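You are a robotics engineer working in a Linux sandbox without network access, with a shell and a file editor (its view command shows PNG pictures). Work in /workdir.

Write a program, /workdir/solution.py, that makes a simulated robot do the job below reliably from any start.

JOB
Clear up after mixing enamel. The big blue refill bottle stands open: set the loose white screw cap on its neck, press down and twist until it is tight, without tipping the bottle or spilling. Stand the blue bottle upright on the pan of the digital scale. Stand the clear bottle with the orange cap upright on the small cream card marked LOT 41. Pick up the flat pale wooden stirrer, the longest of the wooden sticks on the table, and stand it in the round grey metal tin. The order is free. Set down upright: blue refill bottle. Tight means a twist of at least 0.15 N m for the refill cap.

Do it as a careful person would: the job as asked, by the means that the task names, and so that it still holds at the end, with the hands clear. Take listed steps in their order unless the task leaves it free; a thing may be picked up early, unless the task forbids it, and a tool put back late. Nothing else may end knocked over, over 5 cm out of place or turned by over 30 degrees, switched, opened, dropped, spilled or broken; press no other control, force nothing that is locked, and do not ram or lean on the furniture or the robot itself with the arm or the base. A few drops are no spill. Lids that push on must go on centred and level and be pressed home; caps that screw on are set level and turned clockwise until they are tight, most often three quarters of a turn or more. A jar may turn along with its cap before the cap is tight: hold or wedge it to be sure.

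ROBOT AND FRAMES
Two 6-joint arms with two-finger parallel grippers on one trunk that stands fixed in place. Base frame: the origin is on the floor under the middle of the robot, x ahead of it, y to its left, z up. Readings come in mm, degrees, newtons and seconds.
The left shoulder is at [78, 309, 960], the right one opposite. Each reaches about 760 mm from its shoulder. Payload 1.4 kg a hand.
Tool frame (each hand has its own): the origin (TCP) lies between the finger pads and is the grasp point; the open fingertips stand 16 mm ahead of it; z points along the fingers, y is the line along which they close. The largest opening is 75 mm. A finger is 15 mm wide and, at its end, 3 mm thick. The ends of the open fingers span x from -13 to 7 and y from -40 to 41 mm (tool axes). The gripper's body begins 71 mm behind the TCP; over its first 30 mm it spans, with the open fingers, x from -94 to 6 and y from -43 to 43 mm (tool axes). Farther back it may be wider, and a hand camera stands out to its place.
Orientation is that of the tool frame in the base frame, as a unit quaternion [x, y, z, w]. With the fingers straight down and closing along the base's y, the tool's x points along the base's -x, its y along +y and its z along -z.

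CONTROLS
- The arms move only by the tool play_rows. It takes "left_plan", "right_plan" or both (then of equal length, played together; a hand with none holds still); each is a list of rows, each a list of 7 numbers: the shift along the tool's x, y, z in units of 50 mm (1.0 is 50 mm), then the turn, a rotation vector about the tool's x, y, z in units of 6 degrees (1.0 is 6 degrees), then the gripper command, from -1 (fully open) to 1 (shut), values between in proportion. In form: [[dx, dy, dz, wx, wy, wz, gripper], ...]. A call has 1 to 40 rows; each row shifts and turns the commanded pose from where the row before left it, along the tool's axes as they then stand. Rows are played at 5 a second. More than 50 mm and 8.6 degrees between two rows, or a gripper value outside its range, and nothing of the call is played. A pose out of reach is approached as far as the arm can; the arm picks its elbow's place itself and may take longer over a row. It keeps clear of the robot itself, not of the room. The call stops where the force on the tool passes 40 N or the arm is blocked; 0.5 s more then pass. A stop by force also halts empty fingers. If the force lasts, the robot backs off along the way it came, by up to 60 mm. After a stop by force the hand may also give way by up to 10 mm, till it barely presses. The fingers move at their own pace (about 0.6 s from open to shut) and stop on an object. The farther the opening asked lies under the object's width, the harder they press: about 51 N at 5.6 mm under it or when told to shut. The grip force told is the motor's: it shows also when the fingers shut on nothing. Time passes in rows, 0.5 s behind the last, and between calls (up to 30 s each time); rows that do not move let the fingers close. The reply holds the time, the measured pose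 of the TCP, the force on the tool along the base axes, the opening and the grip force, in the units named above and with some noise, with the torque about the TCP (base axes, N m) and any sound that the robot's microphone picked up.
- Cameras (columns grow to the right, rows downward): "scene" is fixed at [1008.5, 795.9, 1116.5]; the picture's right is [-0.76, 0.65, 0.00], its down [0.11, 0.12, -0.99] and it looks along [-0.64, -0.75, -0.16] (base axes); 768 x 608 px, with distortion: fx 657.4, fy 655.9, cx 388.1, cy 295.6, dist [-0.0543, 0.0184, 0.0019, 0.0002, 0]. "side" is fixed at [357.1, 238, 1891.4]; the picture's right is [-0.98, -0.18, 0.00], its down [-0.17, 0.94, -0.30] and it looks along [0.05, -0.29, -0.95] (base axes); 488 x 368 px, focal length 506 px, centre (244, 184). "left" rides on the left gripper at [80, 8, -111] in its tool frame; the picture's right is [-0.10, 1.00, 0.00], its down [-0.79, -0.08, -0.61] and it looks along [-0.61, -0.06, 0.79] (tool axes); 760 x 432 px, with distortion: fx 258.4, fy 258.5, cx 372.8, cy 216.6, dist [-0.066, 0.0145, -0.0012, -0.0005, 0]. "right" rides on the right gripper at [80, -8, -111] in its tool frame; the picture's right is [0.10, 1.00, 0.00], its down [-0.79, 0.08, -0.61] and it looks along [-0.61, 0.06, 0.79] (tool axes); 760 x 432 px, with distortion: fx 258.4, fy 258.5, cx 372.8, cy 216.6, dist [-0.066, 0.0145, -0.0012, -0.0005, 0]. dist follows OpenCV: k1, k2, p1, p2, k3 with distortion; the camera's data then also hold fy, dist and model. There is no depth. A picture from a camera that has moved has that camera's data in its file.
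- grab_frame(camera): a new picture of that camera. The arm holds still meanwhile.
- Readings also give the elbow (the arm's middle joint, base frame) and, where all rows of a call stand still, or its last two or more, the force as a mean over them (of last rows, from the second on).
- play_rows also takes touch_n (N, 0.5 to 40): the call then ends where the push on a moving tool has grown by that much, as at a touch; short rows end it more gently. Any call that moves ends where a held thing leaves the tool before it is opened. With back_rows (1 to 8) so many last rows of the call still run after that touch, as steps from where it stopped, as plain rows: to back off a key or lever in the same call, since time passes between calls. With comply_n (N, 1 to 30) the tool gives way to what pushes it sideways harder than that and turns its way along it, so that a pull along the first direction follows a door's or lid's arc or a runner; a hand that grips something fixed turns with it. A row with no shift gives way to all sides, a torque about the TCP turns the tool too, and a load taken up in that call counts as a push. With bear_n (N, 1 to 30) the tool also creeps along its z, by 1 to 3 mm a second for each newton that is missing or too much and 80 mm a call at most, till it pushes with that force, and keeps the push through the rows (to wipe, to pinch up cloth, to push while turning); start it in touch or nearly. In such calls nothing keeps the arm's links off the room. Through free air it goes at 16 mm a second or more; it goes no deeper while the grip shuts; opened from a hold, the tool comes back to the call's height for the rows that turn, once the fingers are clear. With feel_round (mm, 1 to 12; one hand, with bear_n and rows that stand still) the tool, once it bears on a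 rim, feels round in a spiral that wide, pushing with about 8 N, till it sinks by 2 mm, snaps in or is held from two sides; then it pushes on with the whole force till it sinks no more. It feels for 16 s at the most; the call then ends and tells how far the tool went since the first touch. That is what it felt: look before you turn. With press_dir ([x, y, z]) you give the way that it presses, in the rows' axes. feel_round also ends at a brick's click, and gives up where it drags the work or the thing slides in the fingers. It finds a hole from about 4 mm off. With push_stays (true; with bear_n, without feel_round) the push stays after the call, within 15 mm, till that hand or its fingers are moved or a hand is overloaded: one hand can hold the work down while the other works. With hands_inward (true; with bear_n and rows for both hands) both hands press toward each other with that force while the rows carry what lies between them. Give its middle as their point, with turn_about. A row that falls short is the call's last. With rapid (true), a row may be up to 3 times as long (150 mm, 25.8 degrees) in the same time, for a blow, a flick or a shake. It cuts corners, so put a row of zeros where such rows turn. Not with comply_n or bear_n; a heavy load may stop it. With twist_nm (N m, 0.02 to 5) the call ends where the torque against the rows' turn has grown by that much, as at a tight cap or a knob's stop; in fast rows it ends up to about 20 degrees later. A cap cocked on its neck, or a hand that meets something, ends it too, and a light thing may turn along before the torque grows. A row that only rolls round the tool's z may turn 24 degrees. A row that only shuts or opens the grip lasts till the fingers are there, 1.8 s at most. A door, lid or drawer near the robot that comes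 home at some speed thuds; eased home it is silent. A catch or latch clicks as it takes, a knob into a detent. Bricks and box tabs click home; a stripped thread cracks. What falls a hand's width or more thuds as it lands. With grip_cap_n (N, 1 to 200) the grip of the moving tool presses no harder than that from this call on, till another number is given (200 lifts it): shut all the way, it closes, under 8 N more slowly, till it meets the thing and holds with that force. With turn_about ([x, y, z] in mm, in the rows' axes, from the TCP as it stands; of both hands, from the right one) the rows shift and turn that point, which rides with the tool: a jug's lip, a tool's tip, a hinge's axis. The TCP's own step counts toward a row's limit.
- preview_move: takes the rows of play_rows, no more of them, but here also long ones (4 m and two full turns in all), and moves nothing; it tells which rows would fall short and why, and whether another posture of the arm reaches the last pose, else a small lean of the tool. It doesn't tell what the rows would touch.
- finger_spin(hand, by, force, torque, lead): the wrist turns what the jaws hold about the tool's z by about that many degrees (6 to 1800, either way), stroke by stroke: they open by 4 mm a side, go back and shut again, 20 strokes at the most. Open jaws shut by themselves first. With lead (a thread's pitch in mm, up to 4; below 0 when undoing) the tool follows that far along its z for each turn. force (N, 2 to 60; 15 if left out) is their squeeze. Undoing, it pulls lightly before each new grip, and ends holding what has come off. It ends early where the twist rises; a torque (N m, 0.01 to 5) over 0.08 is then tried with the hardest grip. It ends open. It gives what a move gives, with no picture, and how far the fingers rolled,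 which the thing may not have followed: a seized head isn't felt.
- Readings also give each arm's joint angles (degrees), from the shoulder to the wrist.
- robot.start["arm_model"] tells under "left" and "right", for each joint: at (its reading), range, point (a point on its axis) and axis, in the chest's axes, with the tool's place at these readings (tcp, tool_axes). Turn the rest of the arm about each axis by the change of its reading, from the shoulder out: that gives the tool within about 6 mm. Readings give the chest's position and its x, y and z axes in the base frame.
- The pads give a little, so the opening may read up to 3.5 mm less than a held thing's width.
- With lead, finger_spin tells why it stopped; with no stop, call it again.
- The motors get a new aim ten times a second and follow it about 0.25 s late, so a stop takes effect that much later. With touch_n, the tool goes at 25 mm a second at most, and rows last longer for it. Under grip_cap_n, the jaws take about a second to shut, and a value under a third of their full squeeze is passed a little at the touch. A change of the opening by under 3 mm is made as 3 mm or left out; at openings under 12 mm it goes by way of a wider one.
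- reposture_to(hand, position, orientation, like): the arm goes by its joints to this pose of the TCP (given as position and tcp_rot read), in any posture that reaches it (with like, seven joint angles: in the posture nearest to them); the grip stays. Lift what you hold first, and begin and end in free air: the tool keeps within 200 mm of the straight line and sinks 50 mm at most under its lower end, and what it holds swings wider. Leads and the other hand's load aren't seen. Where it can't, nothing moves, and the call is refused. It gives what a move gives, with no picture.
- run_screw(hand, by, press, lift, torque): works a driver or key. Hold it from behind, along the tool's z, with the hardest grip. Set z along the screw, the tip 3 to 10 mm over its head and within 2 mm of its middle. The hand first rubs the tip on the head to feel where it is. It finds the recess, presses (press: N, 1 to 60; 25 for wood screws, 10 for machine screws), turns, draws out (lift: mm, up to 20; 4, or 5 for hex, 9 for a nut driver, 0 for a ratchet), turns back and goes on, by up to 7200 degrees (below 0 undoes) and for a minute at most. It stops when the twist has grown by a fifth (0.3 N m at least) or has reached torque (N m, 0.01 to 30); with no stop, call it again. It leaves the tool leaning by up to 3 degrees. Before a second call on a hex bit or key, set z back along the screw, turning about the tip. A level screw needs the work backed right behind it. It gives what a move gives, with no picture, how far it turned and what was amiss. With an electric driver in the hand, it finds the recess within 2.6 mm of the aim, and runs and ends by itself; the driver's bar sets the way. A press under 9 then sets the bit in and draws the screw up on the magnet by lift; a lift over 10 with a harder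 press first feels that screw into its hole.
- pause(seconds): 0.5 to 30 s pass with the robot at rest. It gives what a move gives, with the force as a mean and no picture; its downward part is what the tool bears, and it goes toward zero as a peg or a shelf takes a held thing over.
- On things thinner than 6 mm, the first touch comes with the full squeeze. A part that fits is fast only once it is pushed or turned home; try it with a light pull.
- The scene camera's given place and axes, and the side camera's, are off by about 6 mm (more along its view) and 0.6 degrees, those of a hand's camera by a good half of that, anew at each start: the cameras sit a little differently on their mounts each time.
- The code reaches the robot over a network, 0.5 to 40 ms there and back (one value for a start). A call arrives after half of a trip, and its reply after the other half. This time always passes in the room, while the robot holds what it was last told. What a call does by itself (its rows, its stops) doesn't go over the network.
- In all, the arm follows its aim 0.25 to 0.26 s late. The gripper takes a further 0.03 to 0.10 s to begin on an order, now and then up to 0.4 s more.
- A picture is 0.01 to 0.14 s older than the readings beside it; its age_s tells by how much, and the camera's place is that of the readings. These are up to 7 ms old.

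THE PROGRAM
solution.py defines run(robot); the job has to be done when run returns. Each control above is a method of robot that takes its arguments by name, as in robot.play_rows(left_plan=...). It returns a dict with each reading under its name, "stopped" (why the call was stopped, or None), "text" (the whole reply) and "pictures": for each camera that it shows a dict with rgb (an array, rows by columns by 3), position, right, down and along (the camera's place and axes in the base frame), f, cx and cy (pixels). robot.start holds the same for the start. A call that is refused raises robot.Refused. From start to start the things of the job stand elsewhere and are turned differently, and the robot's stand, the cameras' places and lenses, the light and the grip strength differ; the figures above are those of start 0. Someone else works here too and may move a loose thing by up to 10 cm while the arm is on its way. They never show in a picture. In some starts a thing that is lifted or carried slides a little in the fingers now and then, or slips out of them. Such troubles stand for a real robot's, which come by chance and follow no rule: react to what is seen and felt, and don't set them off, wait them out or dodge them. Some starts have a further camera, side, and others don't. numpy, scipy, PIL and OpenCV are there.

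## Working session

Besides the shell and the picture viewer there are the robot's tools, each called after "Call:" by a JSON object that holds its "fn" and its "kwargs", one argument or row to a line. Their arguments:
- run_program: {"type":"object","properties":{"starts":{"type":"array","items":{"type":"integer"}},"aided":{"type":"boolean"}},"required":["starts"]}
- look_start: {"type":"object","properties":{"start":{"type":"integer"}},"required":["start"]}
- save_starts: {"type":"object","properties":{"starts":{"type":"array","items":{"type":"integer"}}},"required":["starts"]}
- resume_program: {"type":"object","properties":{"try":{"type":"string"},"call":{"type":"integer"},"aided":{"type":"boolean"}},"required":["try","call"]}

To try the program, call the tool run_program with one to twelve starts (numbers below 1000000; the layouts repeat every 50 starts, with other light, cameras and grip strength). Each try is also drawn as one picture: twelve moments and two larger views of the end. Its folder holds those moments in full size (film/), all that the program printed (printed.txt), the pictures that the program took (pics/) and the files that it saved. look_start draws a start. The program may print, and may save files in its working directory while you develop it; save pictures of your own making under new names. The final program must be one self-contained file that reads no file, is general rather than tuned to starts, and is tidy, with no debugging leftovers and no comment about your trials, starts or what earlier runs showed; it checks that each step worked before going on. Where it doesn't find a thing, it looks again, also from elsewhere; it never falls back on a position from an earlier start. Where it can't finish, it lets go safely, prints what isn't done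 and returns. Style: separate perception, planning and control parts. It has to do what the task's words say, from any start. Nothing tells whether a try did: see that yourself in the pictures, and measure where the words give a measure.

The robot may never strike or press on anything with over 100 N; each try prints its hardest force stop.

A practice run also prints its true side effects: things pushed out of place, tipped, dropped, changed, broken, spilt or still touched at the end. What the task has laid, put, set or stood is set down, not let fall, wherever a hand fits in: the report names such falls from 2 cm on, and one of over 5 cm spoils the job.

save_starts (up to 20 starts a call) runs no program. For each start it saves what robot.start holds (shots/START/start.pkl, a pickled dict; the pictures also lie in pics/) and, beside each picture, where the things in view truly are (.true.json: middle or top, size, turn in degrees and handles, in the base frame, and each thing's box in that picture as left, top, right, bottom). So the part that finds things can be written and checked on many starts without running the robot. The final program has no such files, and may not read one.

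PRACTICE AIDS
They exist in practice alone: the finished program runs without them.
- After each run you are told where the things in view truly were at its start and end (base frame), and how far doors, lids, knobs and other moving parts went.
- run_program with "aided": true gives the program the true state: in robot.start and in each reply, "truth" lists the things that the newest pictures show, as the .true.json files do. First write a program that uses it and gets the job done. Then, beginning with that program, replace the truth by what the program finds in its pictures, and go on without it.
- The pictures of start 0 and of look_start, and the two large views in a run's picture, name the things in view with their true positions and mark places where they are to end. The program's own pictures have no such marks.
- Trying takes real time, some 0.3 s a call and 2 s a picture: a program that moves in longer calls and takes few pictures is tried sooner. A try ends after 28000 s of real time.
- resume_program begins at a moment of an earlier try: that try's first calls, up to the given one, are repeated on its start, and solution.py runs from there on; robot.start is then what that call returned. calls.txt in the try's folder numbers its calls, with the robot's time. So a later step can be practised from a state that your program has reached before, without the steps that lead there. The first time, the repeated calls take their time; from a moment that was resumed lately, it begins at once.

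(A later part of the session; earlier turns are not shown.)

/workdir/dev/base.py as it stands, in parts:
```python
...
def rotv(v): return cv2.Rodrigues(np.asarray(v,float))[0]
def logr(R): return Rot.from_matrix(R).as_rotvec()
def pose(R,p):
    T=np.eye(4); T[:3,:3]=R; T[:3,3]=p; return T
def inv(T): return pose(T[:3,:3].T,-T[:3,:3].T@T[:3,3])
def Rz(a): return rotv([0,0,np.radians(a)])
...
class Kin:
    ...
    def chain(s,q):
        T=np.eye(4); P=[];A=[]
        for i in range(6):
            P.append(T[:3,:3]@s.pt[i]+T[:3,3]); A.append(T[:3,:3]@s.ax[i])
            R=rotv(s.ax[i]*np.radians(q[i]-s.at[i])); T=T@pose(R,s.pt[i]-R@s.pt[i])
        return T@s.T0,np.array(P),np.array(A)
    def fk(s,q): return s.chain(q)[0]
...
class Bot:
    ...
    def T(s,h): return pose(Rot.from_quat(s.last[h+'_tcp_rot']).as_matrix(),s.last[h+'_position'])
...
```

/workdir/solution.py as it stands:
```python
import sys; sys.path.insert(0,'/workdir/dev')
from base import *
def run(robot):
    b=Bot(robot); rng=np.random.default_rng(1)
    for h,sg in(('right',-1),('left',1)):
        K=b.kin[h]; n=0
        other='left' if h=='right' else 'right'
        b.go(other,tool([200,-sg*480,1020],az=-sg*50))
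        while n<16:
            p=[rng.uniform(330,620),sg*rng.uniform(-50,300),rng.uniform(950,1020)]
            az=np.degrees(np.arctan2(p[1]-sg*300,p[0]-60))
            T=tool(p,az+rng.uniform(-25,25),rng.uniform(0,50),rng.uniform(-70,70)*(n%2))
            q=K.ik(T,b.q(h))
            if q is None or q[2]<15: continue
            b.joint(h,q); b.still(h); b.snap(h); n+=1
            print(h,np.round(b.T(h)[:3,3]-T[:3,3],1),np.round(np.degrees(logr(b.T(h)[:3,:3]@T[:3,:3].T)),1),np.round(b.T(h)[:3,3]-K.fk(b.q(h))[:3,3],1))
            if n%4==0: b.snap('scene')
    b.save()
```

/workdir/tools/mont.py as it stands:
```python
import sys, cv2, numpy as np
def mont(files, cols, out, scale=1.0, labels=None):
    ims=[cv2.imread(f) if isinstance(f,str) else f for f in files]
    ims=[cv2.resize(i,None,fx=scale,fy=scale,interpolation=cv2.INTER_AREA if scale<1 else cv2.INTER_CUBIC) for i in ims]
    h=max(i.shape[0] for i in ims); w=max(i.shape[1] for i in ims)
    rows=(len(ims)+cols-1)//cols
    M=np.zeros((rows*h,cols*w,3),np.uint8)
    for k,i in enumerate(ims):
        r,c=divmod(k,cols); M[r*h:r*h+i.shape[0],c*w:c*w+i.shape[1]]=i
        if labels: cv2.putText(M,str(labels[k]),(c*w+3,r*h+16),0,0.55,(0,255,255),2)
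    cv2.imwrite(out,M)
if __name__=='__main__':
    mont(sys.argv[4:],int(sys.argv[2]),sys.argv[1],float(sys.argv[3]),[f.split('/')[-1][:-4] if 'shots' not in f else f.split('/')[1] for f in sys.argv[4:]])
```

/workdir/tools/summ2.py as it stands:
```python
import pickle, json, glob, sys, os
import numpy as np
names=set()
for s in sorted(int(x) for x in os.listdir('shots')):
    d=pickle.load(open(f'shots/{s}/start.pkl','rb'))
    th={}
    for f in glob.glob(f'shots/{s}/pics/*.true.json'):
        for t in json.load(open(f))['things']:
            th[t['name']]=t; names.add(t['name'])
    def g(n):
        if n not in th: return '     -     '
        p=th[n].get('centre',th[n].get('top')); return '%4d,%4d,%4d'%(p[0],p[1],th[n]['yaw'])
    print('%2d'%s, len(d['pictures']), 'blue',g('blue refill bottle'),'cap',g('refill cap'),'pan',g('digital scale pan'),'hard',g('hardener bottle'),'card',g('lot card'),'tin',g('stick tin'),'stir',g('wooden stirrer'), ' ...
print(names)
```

View /workdir/view/a.png

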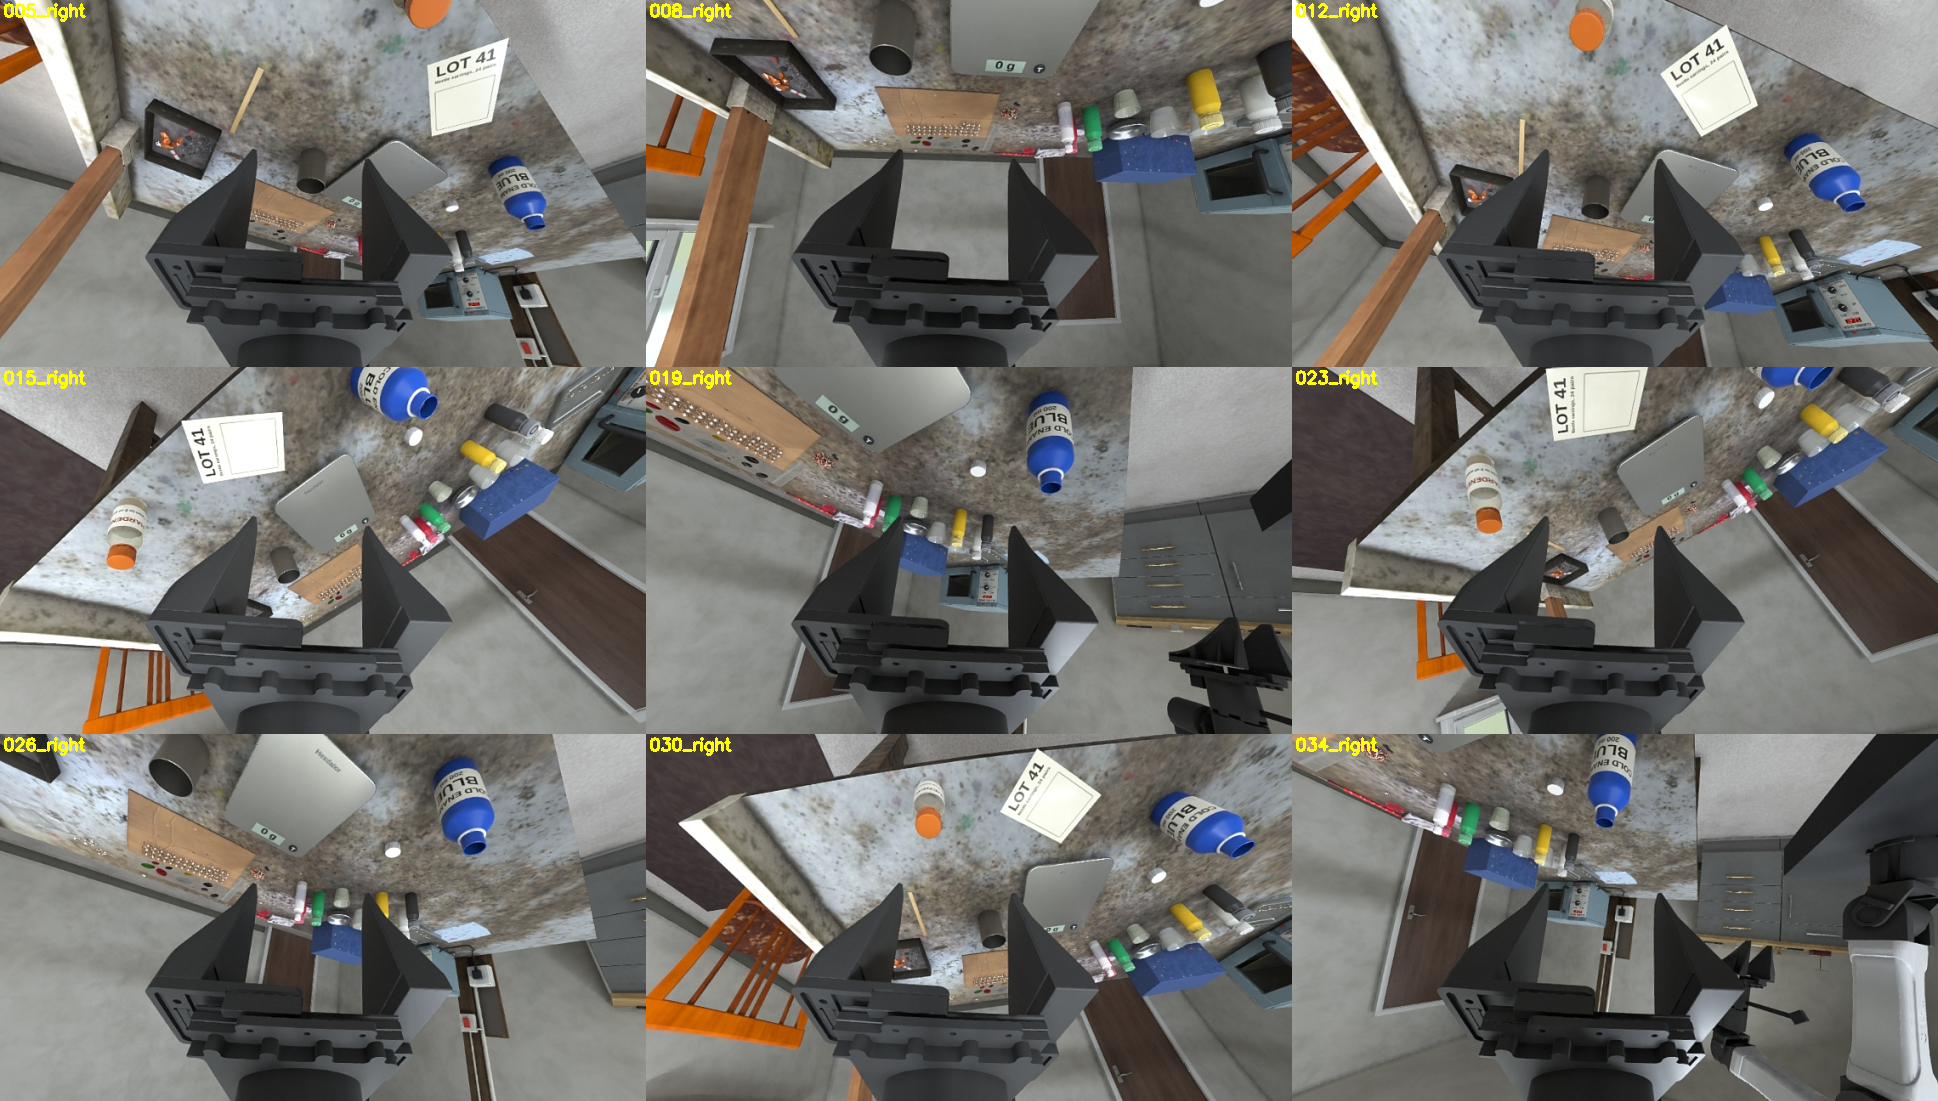

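View /workdir/view/b.png

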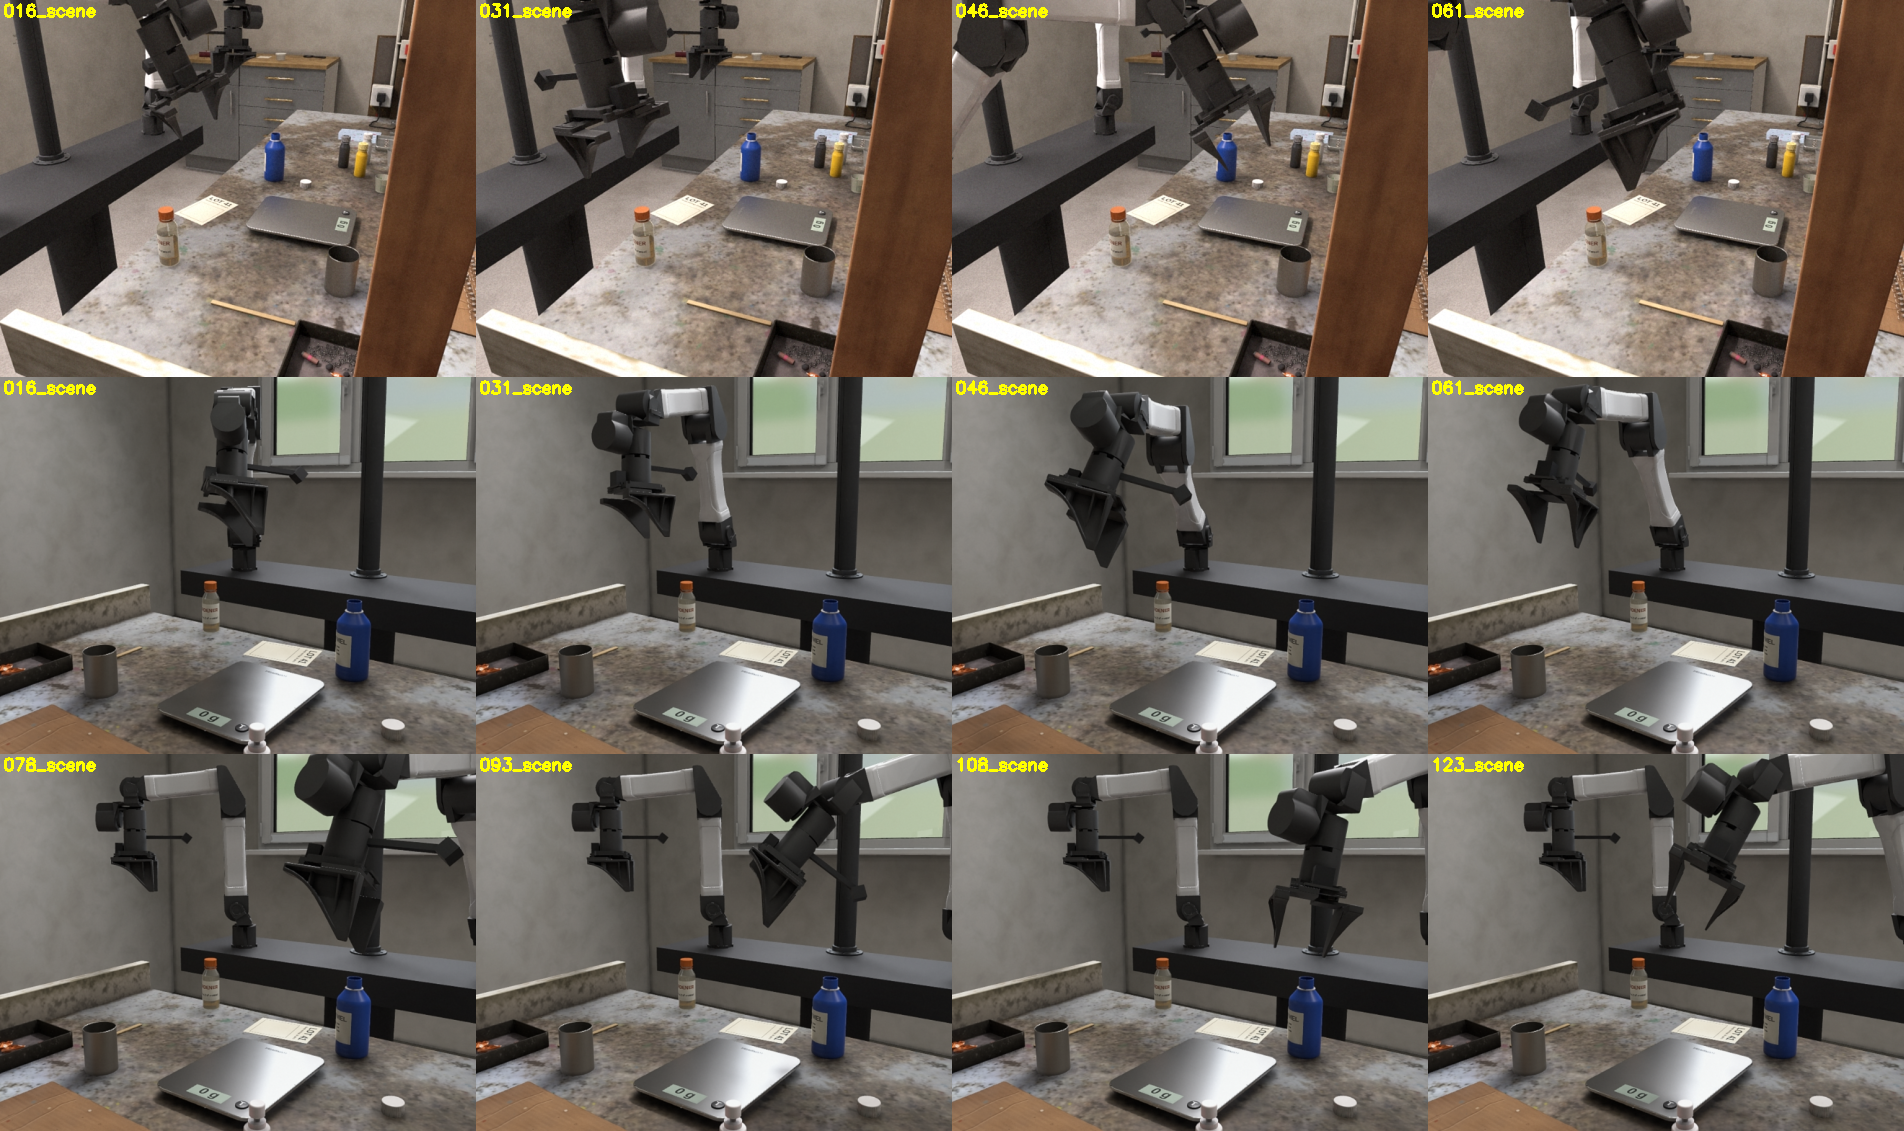

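```bash
cd /workdir; cat > dev/ba0.py <<'E'
import sys; sys.path.insert(0,'/workdir/dev')
from base import *
from scipy.optimize import least_squares
from scipy.sparse import lil_matrix
Z=760.
class V:
    def __init__(s,pic,cam):
        s.cam=cam; s.rgb=pic['rgb']; R=np.array([pic['right'],pic['down'],pic['along']]).T
        u,_,vt=np.linalg.svd(R); s.T0=pose(u@vt,pic['position']); s.T=s.T0.copy()
        s.K=np.array([[pic['f'],0,pic['cx']],[0,pic.get('fy',pic['f']),pic['cy']],[0,0,1]]); s.d=np.array(pic.get('dist',np.zeros(5)),float)
    def proj(s,P):
        c=(P-s.T[:3,3])@s.T[:3,:3]; z=np.maximum(c[...,2],1e-3); x=c[...,0]/z;y=c[...,1]/z; r2=np.minimum(x*x+y*y,6)
        k1,k2,p1,p2,k3=s.d; g=1+k1*r2+k2*r2*r2
        return np.stack([s.K[0,0]*(x*g+2*p1*x*y+p2*(r2+2*x*x))+s.K[0,2],s.K[1,1]*(y*g+p1*(r2+2*y*y)+2*p2*x*y)+s.K[1,2]],-1)
    def feats(s):
        c=s.T[:3,3]; hand=s.cam in('left','right')
        x0,y0=100,-800; xs=np.arange(x0,950.); ys=np.arange(y0,700.)
        P=np.stack([*np.meshgrid(xs,ys),np.full((len(ys),len(xs)),Z)],-1)
        uv=s.proj(P).astype(np.float32); g=cv2.cvtColor(s.rgb,cv2.COLOR_RGB2GRAY)
        m=np.full(g.shape,255,np.uint8)
        if hand: cv2.fillPoly(m,[np.array([(280,165),(445,165),(560,280),(500,432),(215,432),(160,300)]) if s.cam=='right' else np.array([(290,175),(450,170),(585,310),(540,432),(220,432),(160,315)])],0)
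        O=cv2.remap(g,uv,None,cv2.INTER_CUBIC); M=cv2.remap(m,uv,None,cv2.INTER_NEAREST)
        if hand: M[np.linalg.norm(P[...,:2]-c[:2],axis=-1)>(c[2]-Z)*2]=0
        M=cv2.erode(M,np.ones((9,9))); s.O=O*(M>0)
        sift=cv2.SIFT_create(3000,contrastThreshold=0.012); kp=sift.detect(O,M)
        u={}
        for k in kp: k.angle=0; u[(round(k.pt[0],2),round(k.pt[1],2))]=k
        kp,s.desc=sift.compute(O,list(u.values()))
        if s.desc is None: s.xy=np.zeros((0,2)); return
        s.xy=np.array([k.pt for k in kp])+[x0,y0]
        c=(np.c_[s.xy,np.full(len(s.xy),Z)]-s.T[:3,3])@s.T[:3,:3]; s.ray=c/np.linalg.norm(c,axis=1)[:,None]
def match(a,b):
    if len(a.xy)<20 or len(b.xy)<20: return None
    m=[x for x,y in cv2.BFMatcher().knnMatch(a.desc,b.desc,k=2) if x.distance<0.8*y.distance]
    i=np.array([x.queryIdx for x in m],int); j=np.array([x.trainIdx for x in m],int)
    ok=np.linalg.norm(a.xy[i]-b.xy[j],axis=1)<100; i,j=i[ok],j[ok]
    if len(i)<15: return None
    H,inl=cv2.findHomography(a.xy[i],b.xy[j],cv2.RANSAC,1.5)
    if H is None or inl.sum()<15: return None
    inl=inl.ravel()>0; return i[inl],j[inl]
def hit(T,ray):
    d=ray@T[:3,:3].T; return (T[:3,3]+d*((Z-T[2,3])/d[:,2])[:,None])
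def pert(T,x): return pose(rotv(np.radians(x[3:]))@T[:3,:3],T[:3,3]+x[:3])
if __name__=='__main__':
    run=sys.argv[1]; log=pickle.load(open(run+'/log.pkl','rb')); st=pickle.load(open('shots/%s/start.pkl'%run.split('start')[1],'rb'))
    vs=[V(st['pictures']['side'],'side'),V(st['pictures']['scene'],'scene')]; meta=[None,None]
    for l in log:
        if l['cam'] in('left','right'): vs.append(V(l['pic'],l['cam'])); meta.append(l['read'])
    for v in vs: v.feats()
    pairs=[]
    for a in range(len(vs)):
        for b in range(a):
            m=match(vs[a],vs[b])
            if m is not None:
                k=np.random.permutation(len(m[0]))[:60]; pairs.append((a,b,m[0][k],m[1][k],len(m[0])))
    print([len(v.xy) for v in vs]); print([sum(p[4] for p in pairs if k in p[:2]) for k in range(len(vs))])
    n=len(vs)
    def res(x):
        x=x.reshape(n,6); Ts=[pert(v.T0,y) for v,y in zip(vs,x)]; out=[]
        for a,b,i,j,_ in pairs:
            P=hit(Ts[a],vs[a].ray[i]); c=(P-Ts[b][:3,3])@Ts[b][:3,:3]; c/=np.linalg.norm(c,axis=1)[:,None]
            Q=hit(Ts[b],vs[b].ray[j]); e=(Q-Ts[a][:3,3])@Ts[a][:3,:3]; e/=np.linalg.norm(e,axis=1)[:,None]
            r1=(c-vs[b].ray[j])*vs[b].K[0,0]; r2=(e-vs[a].ray[i])*vs[a].K[0,0]
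            out.append(r1.ravel() if np.linalg.norm(Ts[b][:3,3]-P.mean(0))/vs[b].K[0,0]>np.linalg.norm(Ts[a][:3,3]-P.mean(0))/vs[a].K[0,0] else r2.ravel())
        w=np.tile([1/30]*3+[1/10]*3,(n,1)); w[:2]=[1/6]*3+[1/.6]*3
        return np.concatenate(out+[(x*w*0.3).ravel()])
    S=lil_matrix((len(res(np.zeros(6*n))),6*n),dtype=int); o=0
    for a,b,i,j,_ in pairs: S[o:o+3*len(i),6*a:6*a+6]=1; S[o:o+3*len(i),6*b:6*b+6]=1; o+=3*len(i)
    for k in range(6*n): S[o+k,k]=1
    from scipy.optimize._numdiff import approx_derivative, group_columns
    S=S.tocsr(); gr=group_columns(S); x=np.zeros(6*n)
    for it in range(10):
        r=res(x); Jm=approx_derivative(res,x,method='2-point',abs_step=1e-4,sparsity=(S,gr)); w=1/(1+(r/(0.7 if it>2 else 50))**2); w[-6*n:]=1
        A=(Jm.T@Jm.multiply(w[:,None])).toarray(); x-=np.linalg.solve(A,Jm.T@(w*r))
    print('rms',np.sqrt(np.mean(r**2)),np.median(np.abs(r)))
    x=x.reshape(n,6); np.set_printoptions(suppress=True,linewidth=150)
    out=[]
    for v,y,m in zip(vs,x,meta):
        out.append((v.cam,v.T0,pert(v.T0,y),m))
    if len(sys.argv)>2:
        for v,y in zip(vs,x): print(v.cam,np.round(y,1))
    pickle.dump(out,open(run+'/ba.pkl','wb'))
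E
time python3 dev/ba0.py runs/006_start0 v; python3 dev/ba0.py runs/006_start2;  python3 dev/ba0.py runs/006_start7
```

```text
[2382, 2449, 1397, 2101, 1344, 1281, 1843, 1353, 1893, 1317, 1639, 1628, 1666, 1836, 2105, 1344, 1740, 1597, 1498, 2025, 1673, 1657, 1768, 919, 1537, 1287, 1367, 1742, 1549, 1638, 1546, 1908, 1632, 1727]
[5583, 4775, 5331, 5979, 5716, 6044, 7741, 6160, 7800, 5976, 7596, 6023, 5319, 4282, 3604, 5341, 7760, 6839, 5306, 8182, 7446, 5330, 7424, 3793, 6327, 3711, 3275, 6660, 5703, 5680, 5116, 4670, 6463, 7407]
rms 0.16231646441552994 0.0773803767558614
side [ 1.7 -1.8  1.9  0.1 -0.3  0.4]
scene [ 0.2 -2.5  2.2  0.2  0.7  0.2]
right [-5.6  2.7  2.1 -0.7 -2.8  3.7]
right [-10.    4.1   2.5  -1.3  -2.    3.1]
right [-6.4  3.9  1.   0.1 -2.5  3.8]
right [-11.8   4.8   3.1  -0.1  -3.    3.4]
right [-5.2  4.1  2.6 -0.3 -3.3  3.1]
right [-13.    6.    4.4  -0.7  -2.7   3.6]
right [-6.7  3.9  1.6 -0.4 -2.8  3.2]
right [-8.3  3.   1.  -0.2 -2.9  3.8]
right [-4.7  4.2  5.  -0.1 -4.1  2.6]
right [-5.1  5.7  6.9 -0.2 -3.5  2.8]
right [-4.8  5.7  1.8  0.6 -2.6  3.8]
right [-14.7   6.7   3.9  -1.2  -2.2   3.5]
right [-9.1  4.1  3.2 -1.8 -1.8  3.2]
right [-5.7  3.4  5.2 -0.9 -3.4  3. ]
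right [-7.   3.2  1.8 -0.7 -2.8  3.1]
right [-6.7  4.3  2.6 -0.7 -2.2  3.6]
left [ 9.5 -2.2 -4.1  3.3 -2.8 -2.8]
left [ -4.3   5.3 -11.9   3.9  -0.4  -2.4]
left [ 6.7  5.4 -5.9  3.6 -2.  -2.5]
left [  8.5 -11.5   5.1   4.1  -1.1  -2.6]
left [ 5.4  6.  -1.6  4.  -0.1 -1.9]
left [ 6.7  5.7 -7.2  4.1 -1.7 -0.4]
left [ 5.9  4.2 -3.6  3.6 -1.  -2.8]
left [ 9.2 -2.1  0.3  3.7 -3.  -1.1]
left [ 6.6  1.5  0.2  4.3 -0.7 -1.1]
left [ 4.7  7.4 -1.4  3.8 -0.2 -2.3]
left [ 8.7  0.  -6.5  3.  -2.7 -3.3]
left [ -3.4   7.1 -12.6   3.4  -1.7  -3.2]
left [ 9.6  0.6 -4.6  3.4 -3.  -2.2]
left [ -3.9   1.  -14.2   4.2   0.   -1. ]
left [ 8.6  2.7 -5.9  3.4 -2.2 -2.9]
left [ -0.1   4.7 -16.9   3.7  -2.7  -1.9]
[2382, 2498, 1691, 1839, 1564, 1600, 1812, 1520, 1982, 1608, 1315, 1284, 1832, 1657, 1858, 1650, 1982, 1844, 1198, 1673, 1419, 1332, 1324, 576, 1227, 1011, 916, 1489, 1365, 1777, 1092, 989, 1211, 1469]
[4299, 6947, 6236, 3240, 6921, 6296, 6280, 5085, 7578, 7581, 5553, 5011, 5856, 3114, 2388, 5251, 6604, 6792, 5045, 7241, 8137, 5050, 6200, 3621, 6838, 4814, 2725, 7080, 6379, 6595, 5527, 2520, 6978, 7496]
rms 0.17902026438260327 0.08799865835686502
[2473, 2427, 1518, 2179, 1473, 1481, 1908, 1520, 1871, 1490, 1417, 1657, 1678, 1997, 2116, 1671, 1884, 1734, 1152, 1638, 1785, 1381, 1799, 539, 1657, 1123, 1304, 1774, 1458, 1822, 1141, 1422, 1464, 1905]
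[3325, 7396, 7112, 3983, 7140, 6613, 6873, 5545, 7358, 7767, 5410, 6553, 6370, 4577, 2682, 7020, 6477, 8203, 6135, 6281, 11233, 5968, 10131, 3577, 10775, 6570, 5098, 9951, 8520, 9949, 6756, 4570, 8932, 11046]
rms 0.33725595922198615 0.08230503487301158
real	1m44.304s
user	1m44.342s
sys	0m2.151s
```

```bash
cd /workdir; cat > dev/fit0.py <<'E'
import sys; sys.path.insert(0,'/workdir/dev')
from base import *
from scipy.optimize import least_squares
np.set_printoptions(suppress=True,linewidth=170,precision=2)
def torques(K,q):
    F,P,A=K.chain(q)
    W=F@[-44,0,-166.4,1]; G=F@[-40,0,-110,1]
    ms=[(1,(P[1]+P[2])/2,1.2),(2,(P[2]+P[3])/2,1.0),(3,(P[3]+W[:3])/2,0.45),(4,W[:3],0.35),(5,G[:3],0.65)]
    return np.array([sum(A[j]@np.cross((c-P[j])/1000,[0,0,-9.81*m]) for k,c,m in ms if k>=j) for j in range(6)])
for run in sys.argv[1:]:
    st=pickle.load(open('shots/%s/start.pkl'%run.split('start')[1],'rb')); D=pickle.load(open(run+'/ba.pkl','rb'))
    Ks={h:Kin(st,h) for h in('left','right')}
    D=[d for d in D if d[3]]; data=[]; prev={h:np.array(st[h+'_joint angles'])[J] for h in Ks}
    for h,T0,T,m in D:
        q=np.array(m[h+'_joint angles'])[J]; Tr=pose(Rot.from_quat(m[h+'_tcp_rot']).as_matrix(),m[h+'_position'])
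        data.append((h,q,torques(Ks[h],q),T0,T,inv(Tr)@T0,np.sign(q-prev[h]))); prev[h]=q
    M={h:np.mean([d[5] for d in data if d[0]==h],0) for h in Ks}
    def res(x,mode):
        out=[]
        for h,q,tau,T0,T,_,sg in data:
            o=x[7:][:30] if h=='left' else x[37:]
            dq=o[:6]+(o[12:18]*tau if mode>0 else 0)+(o[18:24]*np.tanh(tau/0.1) if mode>1 else 0)+(o[24:30]*sg if mode>2 else 0)
            K=Ks[h]; C=K.fk(q+dq)@inv(K.fk(q))@T0@pose(rotv(np.radians(o[9:12])),o[6:9])
            s=1+x[4]/100; p=Rz(x[3])@(T[:3,3]-[450,0,760])*s+[450,0,760]+x[:3]; R=rotv(np.radians([x[5],x[6],0]))@Rz(x[3])@T[:3,:3]
            out.append(np.r_[C[:3,3]-p,4*np.degrees(logr(C[:3,:3]@R.T))])
        pr=np.r_[[.01]*2,1,.01,.01,10,10,np.tile([.05]*6+[.2]*3+[1]*3+[.2]*6+[.5]*12,2)]
        return np.r_[np.ravel(out),x*pr]
    for mode in range(4):
        s=least_squares(res,np.zeros(67),args=(mode,)); r=s.fun[:-67].reshape(-1,6)
        print(run,mode,'rms',np.sqrt((r**2).mean(0))/[1,1,1,4,4,4])
        if mode in(2,3): print(s.x[:7]); print(s.x[7:37]); print(s.x[37:])
print(M)
E
time python3 dev/fit0.py runs/006_start0 runs/006_start2 runs/006_start7
```

```text
runs/006_start0 0 rms [1.17 0.63 0.72 0.22 0.13 0.14]
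runs/006_start0 1 rms [1.09 0.69 0.7  0.2  0.08 0.12]
runs/006_start0 2 rms [1.08 0.7  0.7  0.2  0.08 0.12]
[ 6.67  4.55 -1.61  0.91  0.87  0.01  0.1 ]
[ 0.51  0.15  1.03 -1.11  3.66 -2.8   4.15 -0.13  4.7   0.2   0.01 -0.35  0.    0.02 -0.19  0.4   0.39  0.39  0.    0.    0.01  0.56  0.45  0.61  0.    0.    0.   -0.
 -0.    0.  ]
[ 1.38 -0.56 -1.66 -1.77  0.2  -3.14  3.26  0.85 -3.39  0.03  0.29 -0.1  -0.    0.06  0.19  0.24  0.05  0.27 -0.   -0.01 -0.02  0.1   0.48  0.43  0.    0.    0.    0.
  0.    0.  ]
runs/006_start0 3 rms [0.82 0.64 0.73 0.18 0.09 0.07]
[ 7.7   4.77 -1.22  0.9   0.63  0.    0.1 ]
[ 0.42  0.32  0.68 -0.82  3.61 -2.89  3.95 -0.07  5.21  0.06  0.   -0.36 -0.    0.03 -0.18  0.39  0.22  0.5   0.    0.    0.01  0.4   0.25  0.8  -0.12 -0.04  0.06  0.03
 -0.12  0.04]
[ 1.36 -0.24 -1.65 -1.77  0.25 -3.11  3.49  0.73 -2.7   0.04  0.37 -0.09 -0.    0.05  0.12  0.24  0.31  0.09 -0.   -0.   -0.02  0.21  0.32  0.14 -0.13  0.07  0.1  -0.07
 -0.01 -0.01]
runs/006_start2 0 rms [0.54 0.46 0.58 0.18 0.12 0.15]
runs/006_start2 1 rms [0.47 0.44 0.54 0.14 0.07 0.13]
runs/006_start2 2 rms [0.46 0.44 0.54 0.14 0.07 0.12]
[ 4.1  -7.87 -0.09 -1.2   0.09  0.04  0.14]
[ 1.9  -0.41  0.64 -2.36  1.95 -2.24 -0.16 -0.2  -1.23  0.14  0.34  0.29 -0.    0.04 -0.18  0.51  0.33  0.3  -0.   -0.    0.01  0.18  0.39  0.47 -0.    0.    0.    0.
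  0.   -0.  ]
[-2.14 -0.98 -0.33  0.11 -2.24  1.63 -3.23  3.2   4.41 -0.04  0.    0.33  0.    0.04  0.26  0.36  0.12  0.45  0.   -0.01 -0.   -0.18  0.59  0.72  0.    0.    0.    0.
  0.    0.  ]
runs/006_start2 3 rms [0.31 0.29 0.51 0.13 0.06 0.08]
[ 4.96 -7.86  0.09 -1.21 -0.17  0.05  0.13]
[ 1.85 -0.05  0.24 -2.16  1.92 -2.29 -0.38 -0.04 -0.91  0.07  0.32  0.29  0.    0.02 -0.14  0.49  0.15  0.24  0.   -0.    0.   -0.06  0.15  0.38 -0.12 -0.03 -0.02 -0.
 -0.1   0.  ]
[-2.13 -0.72 -0.59 -0.03 -2.24  1.65 -3.16  3.34  4.79 -0.03 -0.    0.33 -0.    0.03  0.29  0.35  0.41  0.13  0.   -0.01 -0.01 -0.11  0.54  0.21 -0.1  -0.   -0.01  0.
  0.05 -0.03]
runs/006_start7 0 rms [0.72 0.64 1.01 0.21 0.15 0.16]
runs/006_start7 1 rms [0.74 0.52 0.9  0.17 0.1  0.15]
runs/006_start7 2 rms [0.72 0.51 0.89 0.17 0.1  0.14]
[-3.75 14.    1.23  1.37 -0.65 -0.01  0.24]
[-2.06 -0.69  4.21  1.76 -2.25  0.37  0.17  2.15  2.97  0.11  0.04  0.1  -0.    0.05 -0.62  0.73  0.34  0.61  0.   -0.01  0.04  0.21  0.38  0.98 -0.    0.    0.   -0.
 -0.   -0.  ]
[ 0.81 -0.34  0.66 -0.85 -0.63  1.73  2.45  0.55 -0.44 -0.12  0.06 -0.2  -0.    0.03 -0.05  0.79  0.1   0.6  -0.   -0.    0.01 -0.42  0.62  0.96  0.    0.    0.    0.
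  0.    0.  ]
runs/006_start7 3 rms [0.57 0.43 0.79 0.15 0.1  0.1 ]
[-3.24 14.06  1.2   1.35 -0.95 -0.    0.22]
[-2.09 -0.18  4.    2.04 -2.25  0.31 -0.16  2.52  3.04  0.04 -0.    0.07 -0.    0.01 -0.58  0.74  0.12  0.46 -0.   -0.    0.04 -0.29  0.11  0.74 -0.12 -0.09 -0.16 -0.08
 -0.12 -0.01]
[ 0.85 -0.14  0.38 -1.07 -0.64  1.78  2.33  0.8  -0.15 -0.12  0.03 -0.24  0.    0.01  0.03  0.74  0.32  0.15 -0.   -0.    0.   -0.41  0.57  0.24 -0.07 -0.06 -0.11  0.04
  0.03 -0.05]
{'left': array([[  -0.1 ,   -0.79,   -0.61,   80.08],
       [   1.  ,   -0.08,   -0.06,    7.3 ],
       [   0.  ,   -0.61,    0.79, -110.61],
       [   0.  ,    0.  ,    0.  ,    1.  ]]), 'right': array([[   0.1 ,   -0.79,   -0.61,   80.63],
       [   1.  ,    0.08,    0.06,   -7.91],
       [  -0.  ,   -0.61,    0.79, -110.99],
       [   0.  ,    0.  ,    0.  ,    1.  ]])}
real	1m37.986s
user	1m40.114s
sys	0m0.205s
```

```bash
cd /workdir; python3 - <<'E'
import sys; sys.path.insert(0,'tools')
from mont import *
f=lambda p: np.clip((cv2.imread(p)[140:432,140:600]/255.)**0.7*255,0,255).astype(np.uint8)
mont([f('runs/005_start0/pics/046_right.png'),f('runs/005_start0/pics/051_right.png'),f('runs/005_start0/pics/053_right.png'),f('shots/2/pics/000_left.png')],2,'view/a.png',2.0)
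E
```

```text
(no output)
```

View /workdir/view/a.png

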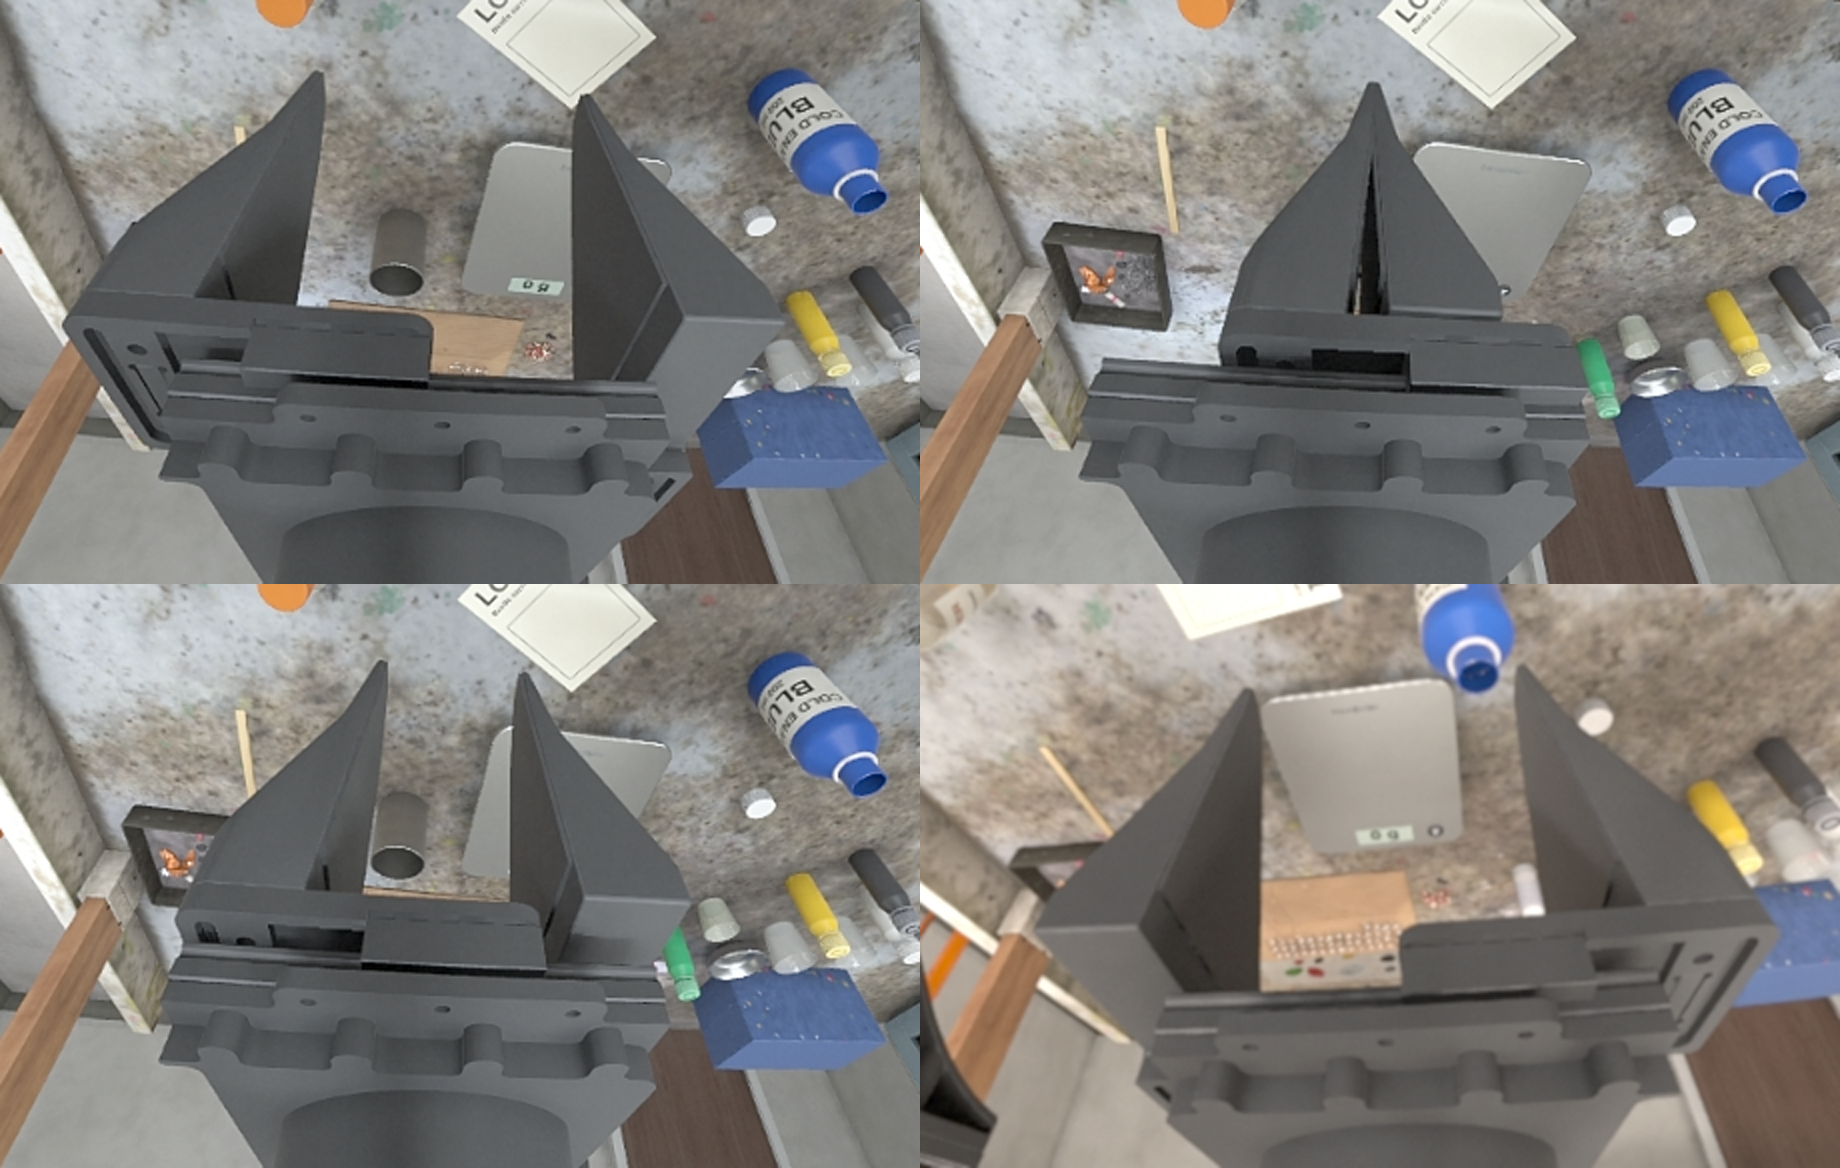

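```bash
cd /workdir
cat > dev/tri.py <<'E'
import sys; sys.path.insert(0,'/workdir/dev')
from base import *
K=np.array([[258.4,0,372.8],[0,258.5,216.6],[0,0,1]]); d=np.array([-0.066,0.0145,-0.0012,-0.0005,0])
D=pickle.load(open('runs/006_start0/ba.pkl','rb'))
Ms=[inv(pose(Rot.from_quat(m[h+'_tcp_rot']).as_matrix(),m[h+'_position']))@T0 for h,T0,T,m in D if h=='right']
M=np.mean(Ms,0)@pose(rotv(np.radians([.03,.33,-.1])),[3.3,.8,-3.1])
def ray(p):
    u=cv2.undistortPointsIter(np.array([[[p[0]/2+139.75,p[1]/2+139.75]]],float),K,d,None,None,(1,50,0))[0,0]; return M[:3,:3]@[u[0],u[1],1]
def tri(name,sg,obs):
    A=[];b=[]
    for w,p in obs:
        r=ray(p); r/=np.linalg.norm(r); Q=np.eye(3)-np.outer(r,r); A.append(Q); b.append(Q@(M[:3,3]-[0,sg*w/2,0]))
    print(name,np.round(np.linalg.lstsq(np.vstack(A),np.concatenate(b),rcond=None)[0],1))
tri('R tip',1,[(75,(585,96)),(38,(524,90)),(0,(1377-920,84))])
tri('L tip',-1,[(75,(319,72)),(38,(383,77)),(0,(1371-920,83))])
tri('R outer',1,[(75,(783,322)),(38,(688,317)),(0,(1578-920,332-20))][:2])
tri('R near base',1,[(75,(686,318)),(38,(583,312))])
tri('R near base in',1,[(75,(667,287)),(38,(571,278))])
tri('L outer',-1,[(75,(64,325)),(0,(1219-920,345))])
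tri('L outer2',-1,[(75,(85,287)),(0,(1226-920,309))])
tri('L outer3',-1,[(75,(135,222)),(0,(1243-920,262))])
tri('L inner base',-1,[(75,(196,298)),(38,(279,320)),(0,(1345-920,314))])
tri('L rack end',-1,[(75,(432,325)),(38,(545,335)),(0,(1575-920,338))])
for n,p in [('rail L',(160,475)),('rail L2',(178,362)),('rail R',(662,385)),('rail R2',(655,490))]:
    r=ray(p); print(n,[np.round(M[:3,3]+r*(x-M[0,3])/r[0],0) for x in(-5,-15,-25)])
E
python3 dev/tri.py; python3 - <<'E'
import sys; sys.path.insert(0,'dev'); sys.path.insert(0,'tools')
from ba0 import *
from mont import mont
ims=[]
for run,idx in(('runs/006_start2',[1,4,5,6,7]),('runs/006_start7',[3])):
  log=pickle.load(open(run+'/log.pkl','rb')); D=pickle.load(open(run+'/ba.pkl','rb')); k=2; n=0
  for l in log:
    if l['cam']!='scene': h,T0,T,m=D[k]; k+=1; continue
    n+=1
    if n-1 not in idx: continue
    v=V(l['pic'],'scene'); v.T=D[1][2]
    tl=T@inv(inv(pose(Rot.from_quat(m[h+'_tcp_rot']).as_matrix(),m[h+'_position']))@T0)
    im=cv2.resize(np.clip((v.rgb[...,::-1]/255.)**.6*255,0,255).astype(np.uint8),None,fx=2,fy=2,interpolation=cv2.INTER_CUBIC)
    def line(a,b,c):
        p=v.proj(np.array([a,b],float)@tl[:3,:3].T+tl[:3,3])*2+.5; cv2.line(im,tuple(p[0].astype(int)),tuple(p[1].astype(int)),c,1)
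    for s in(-1,1):
        base=[(6,s*37.5,-71),(6,s*65,-71),(-94,s*65,-71),(-94,s*37.5,-71)]
        for i,p in enumerate(base): line((0,s*39,16),p,(0,255,0)); line(p,base[i-1],(0,255,0))
    for z in(-101,-166):
        c=[(-44+32*np.cos(t),32*np.sin(t),z) for t in np.linspace(0,6.283,13)]
        for a,b in zip(c,c[1:]): line(a,b,(0,0,255))
    line((-44,0,-111),(80,8 if h=='left' else -8,-111),(255,0,0)); line((-44,0,-166),(-144,0,-166),(255,255,0)); line((-44,0,-166),(-44,0,-240),(255,255,0))
    c=(v.proj(tl[:3,:3]@[-30,0,-100]+tl[:3,3])*2).astype(int); x=np.clip(c[0]-310,0,im.shape[1]-620); y=np.clip(c[1]-290,0,im.shape[0]-580)
    ims.append(im[y:y+580,x:x+620])
mont(ims,3,'view/a.png')
E
```

```text
R tip [ 7.3  0.8 15.2]
L tip [ 7.3 -1.2 15.5]
R outer [  7.7  23.8 -60.2]
R near base [  9.5   3.9 -61.5]
R near base in [  8.2   3.3 -53.5]
L outer [  5.9 -23.6 -68.2]
L outer2 [  6.2 -24.  -61.3]
L outer3 [  4.4 -23.7 -46.9]
L inner base [ 10.5  -4.8 -65.1]
L rack end [  8.7  34.9 -65.3]
rail L [array([ -5., -41., -85.]), array([-15., -46., -82.]), array([-25., -50., -78.])]
rail L2 [array([ -5., -46., -67.]), array([-15., -51., -61.]), array([-25., -56., -56.])]
rail R [array([ -5.,  41., -66.]), array([-15.,  46., -61.]), array([-25.,  51., -55.])]
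rail R2 [array([ -5.,  34., -84.]), array([-15.,  39., -81.]), array([-25.,  43., -77.])]
```

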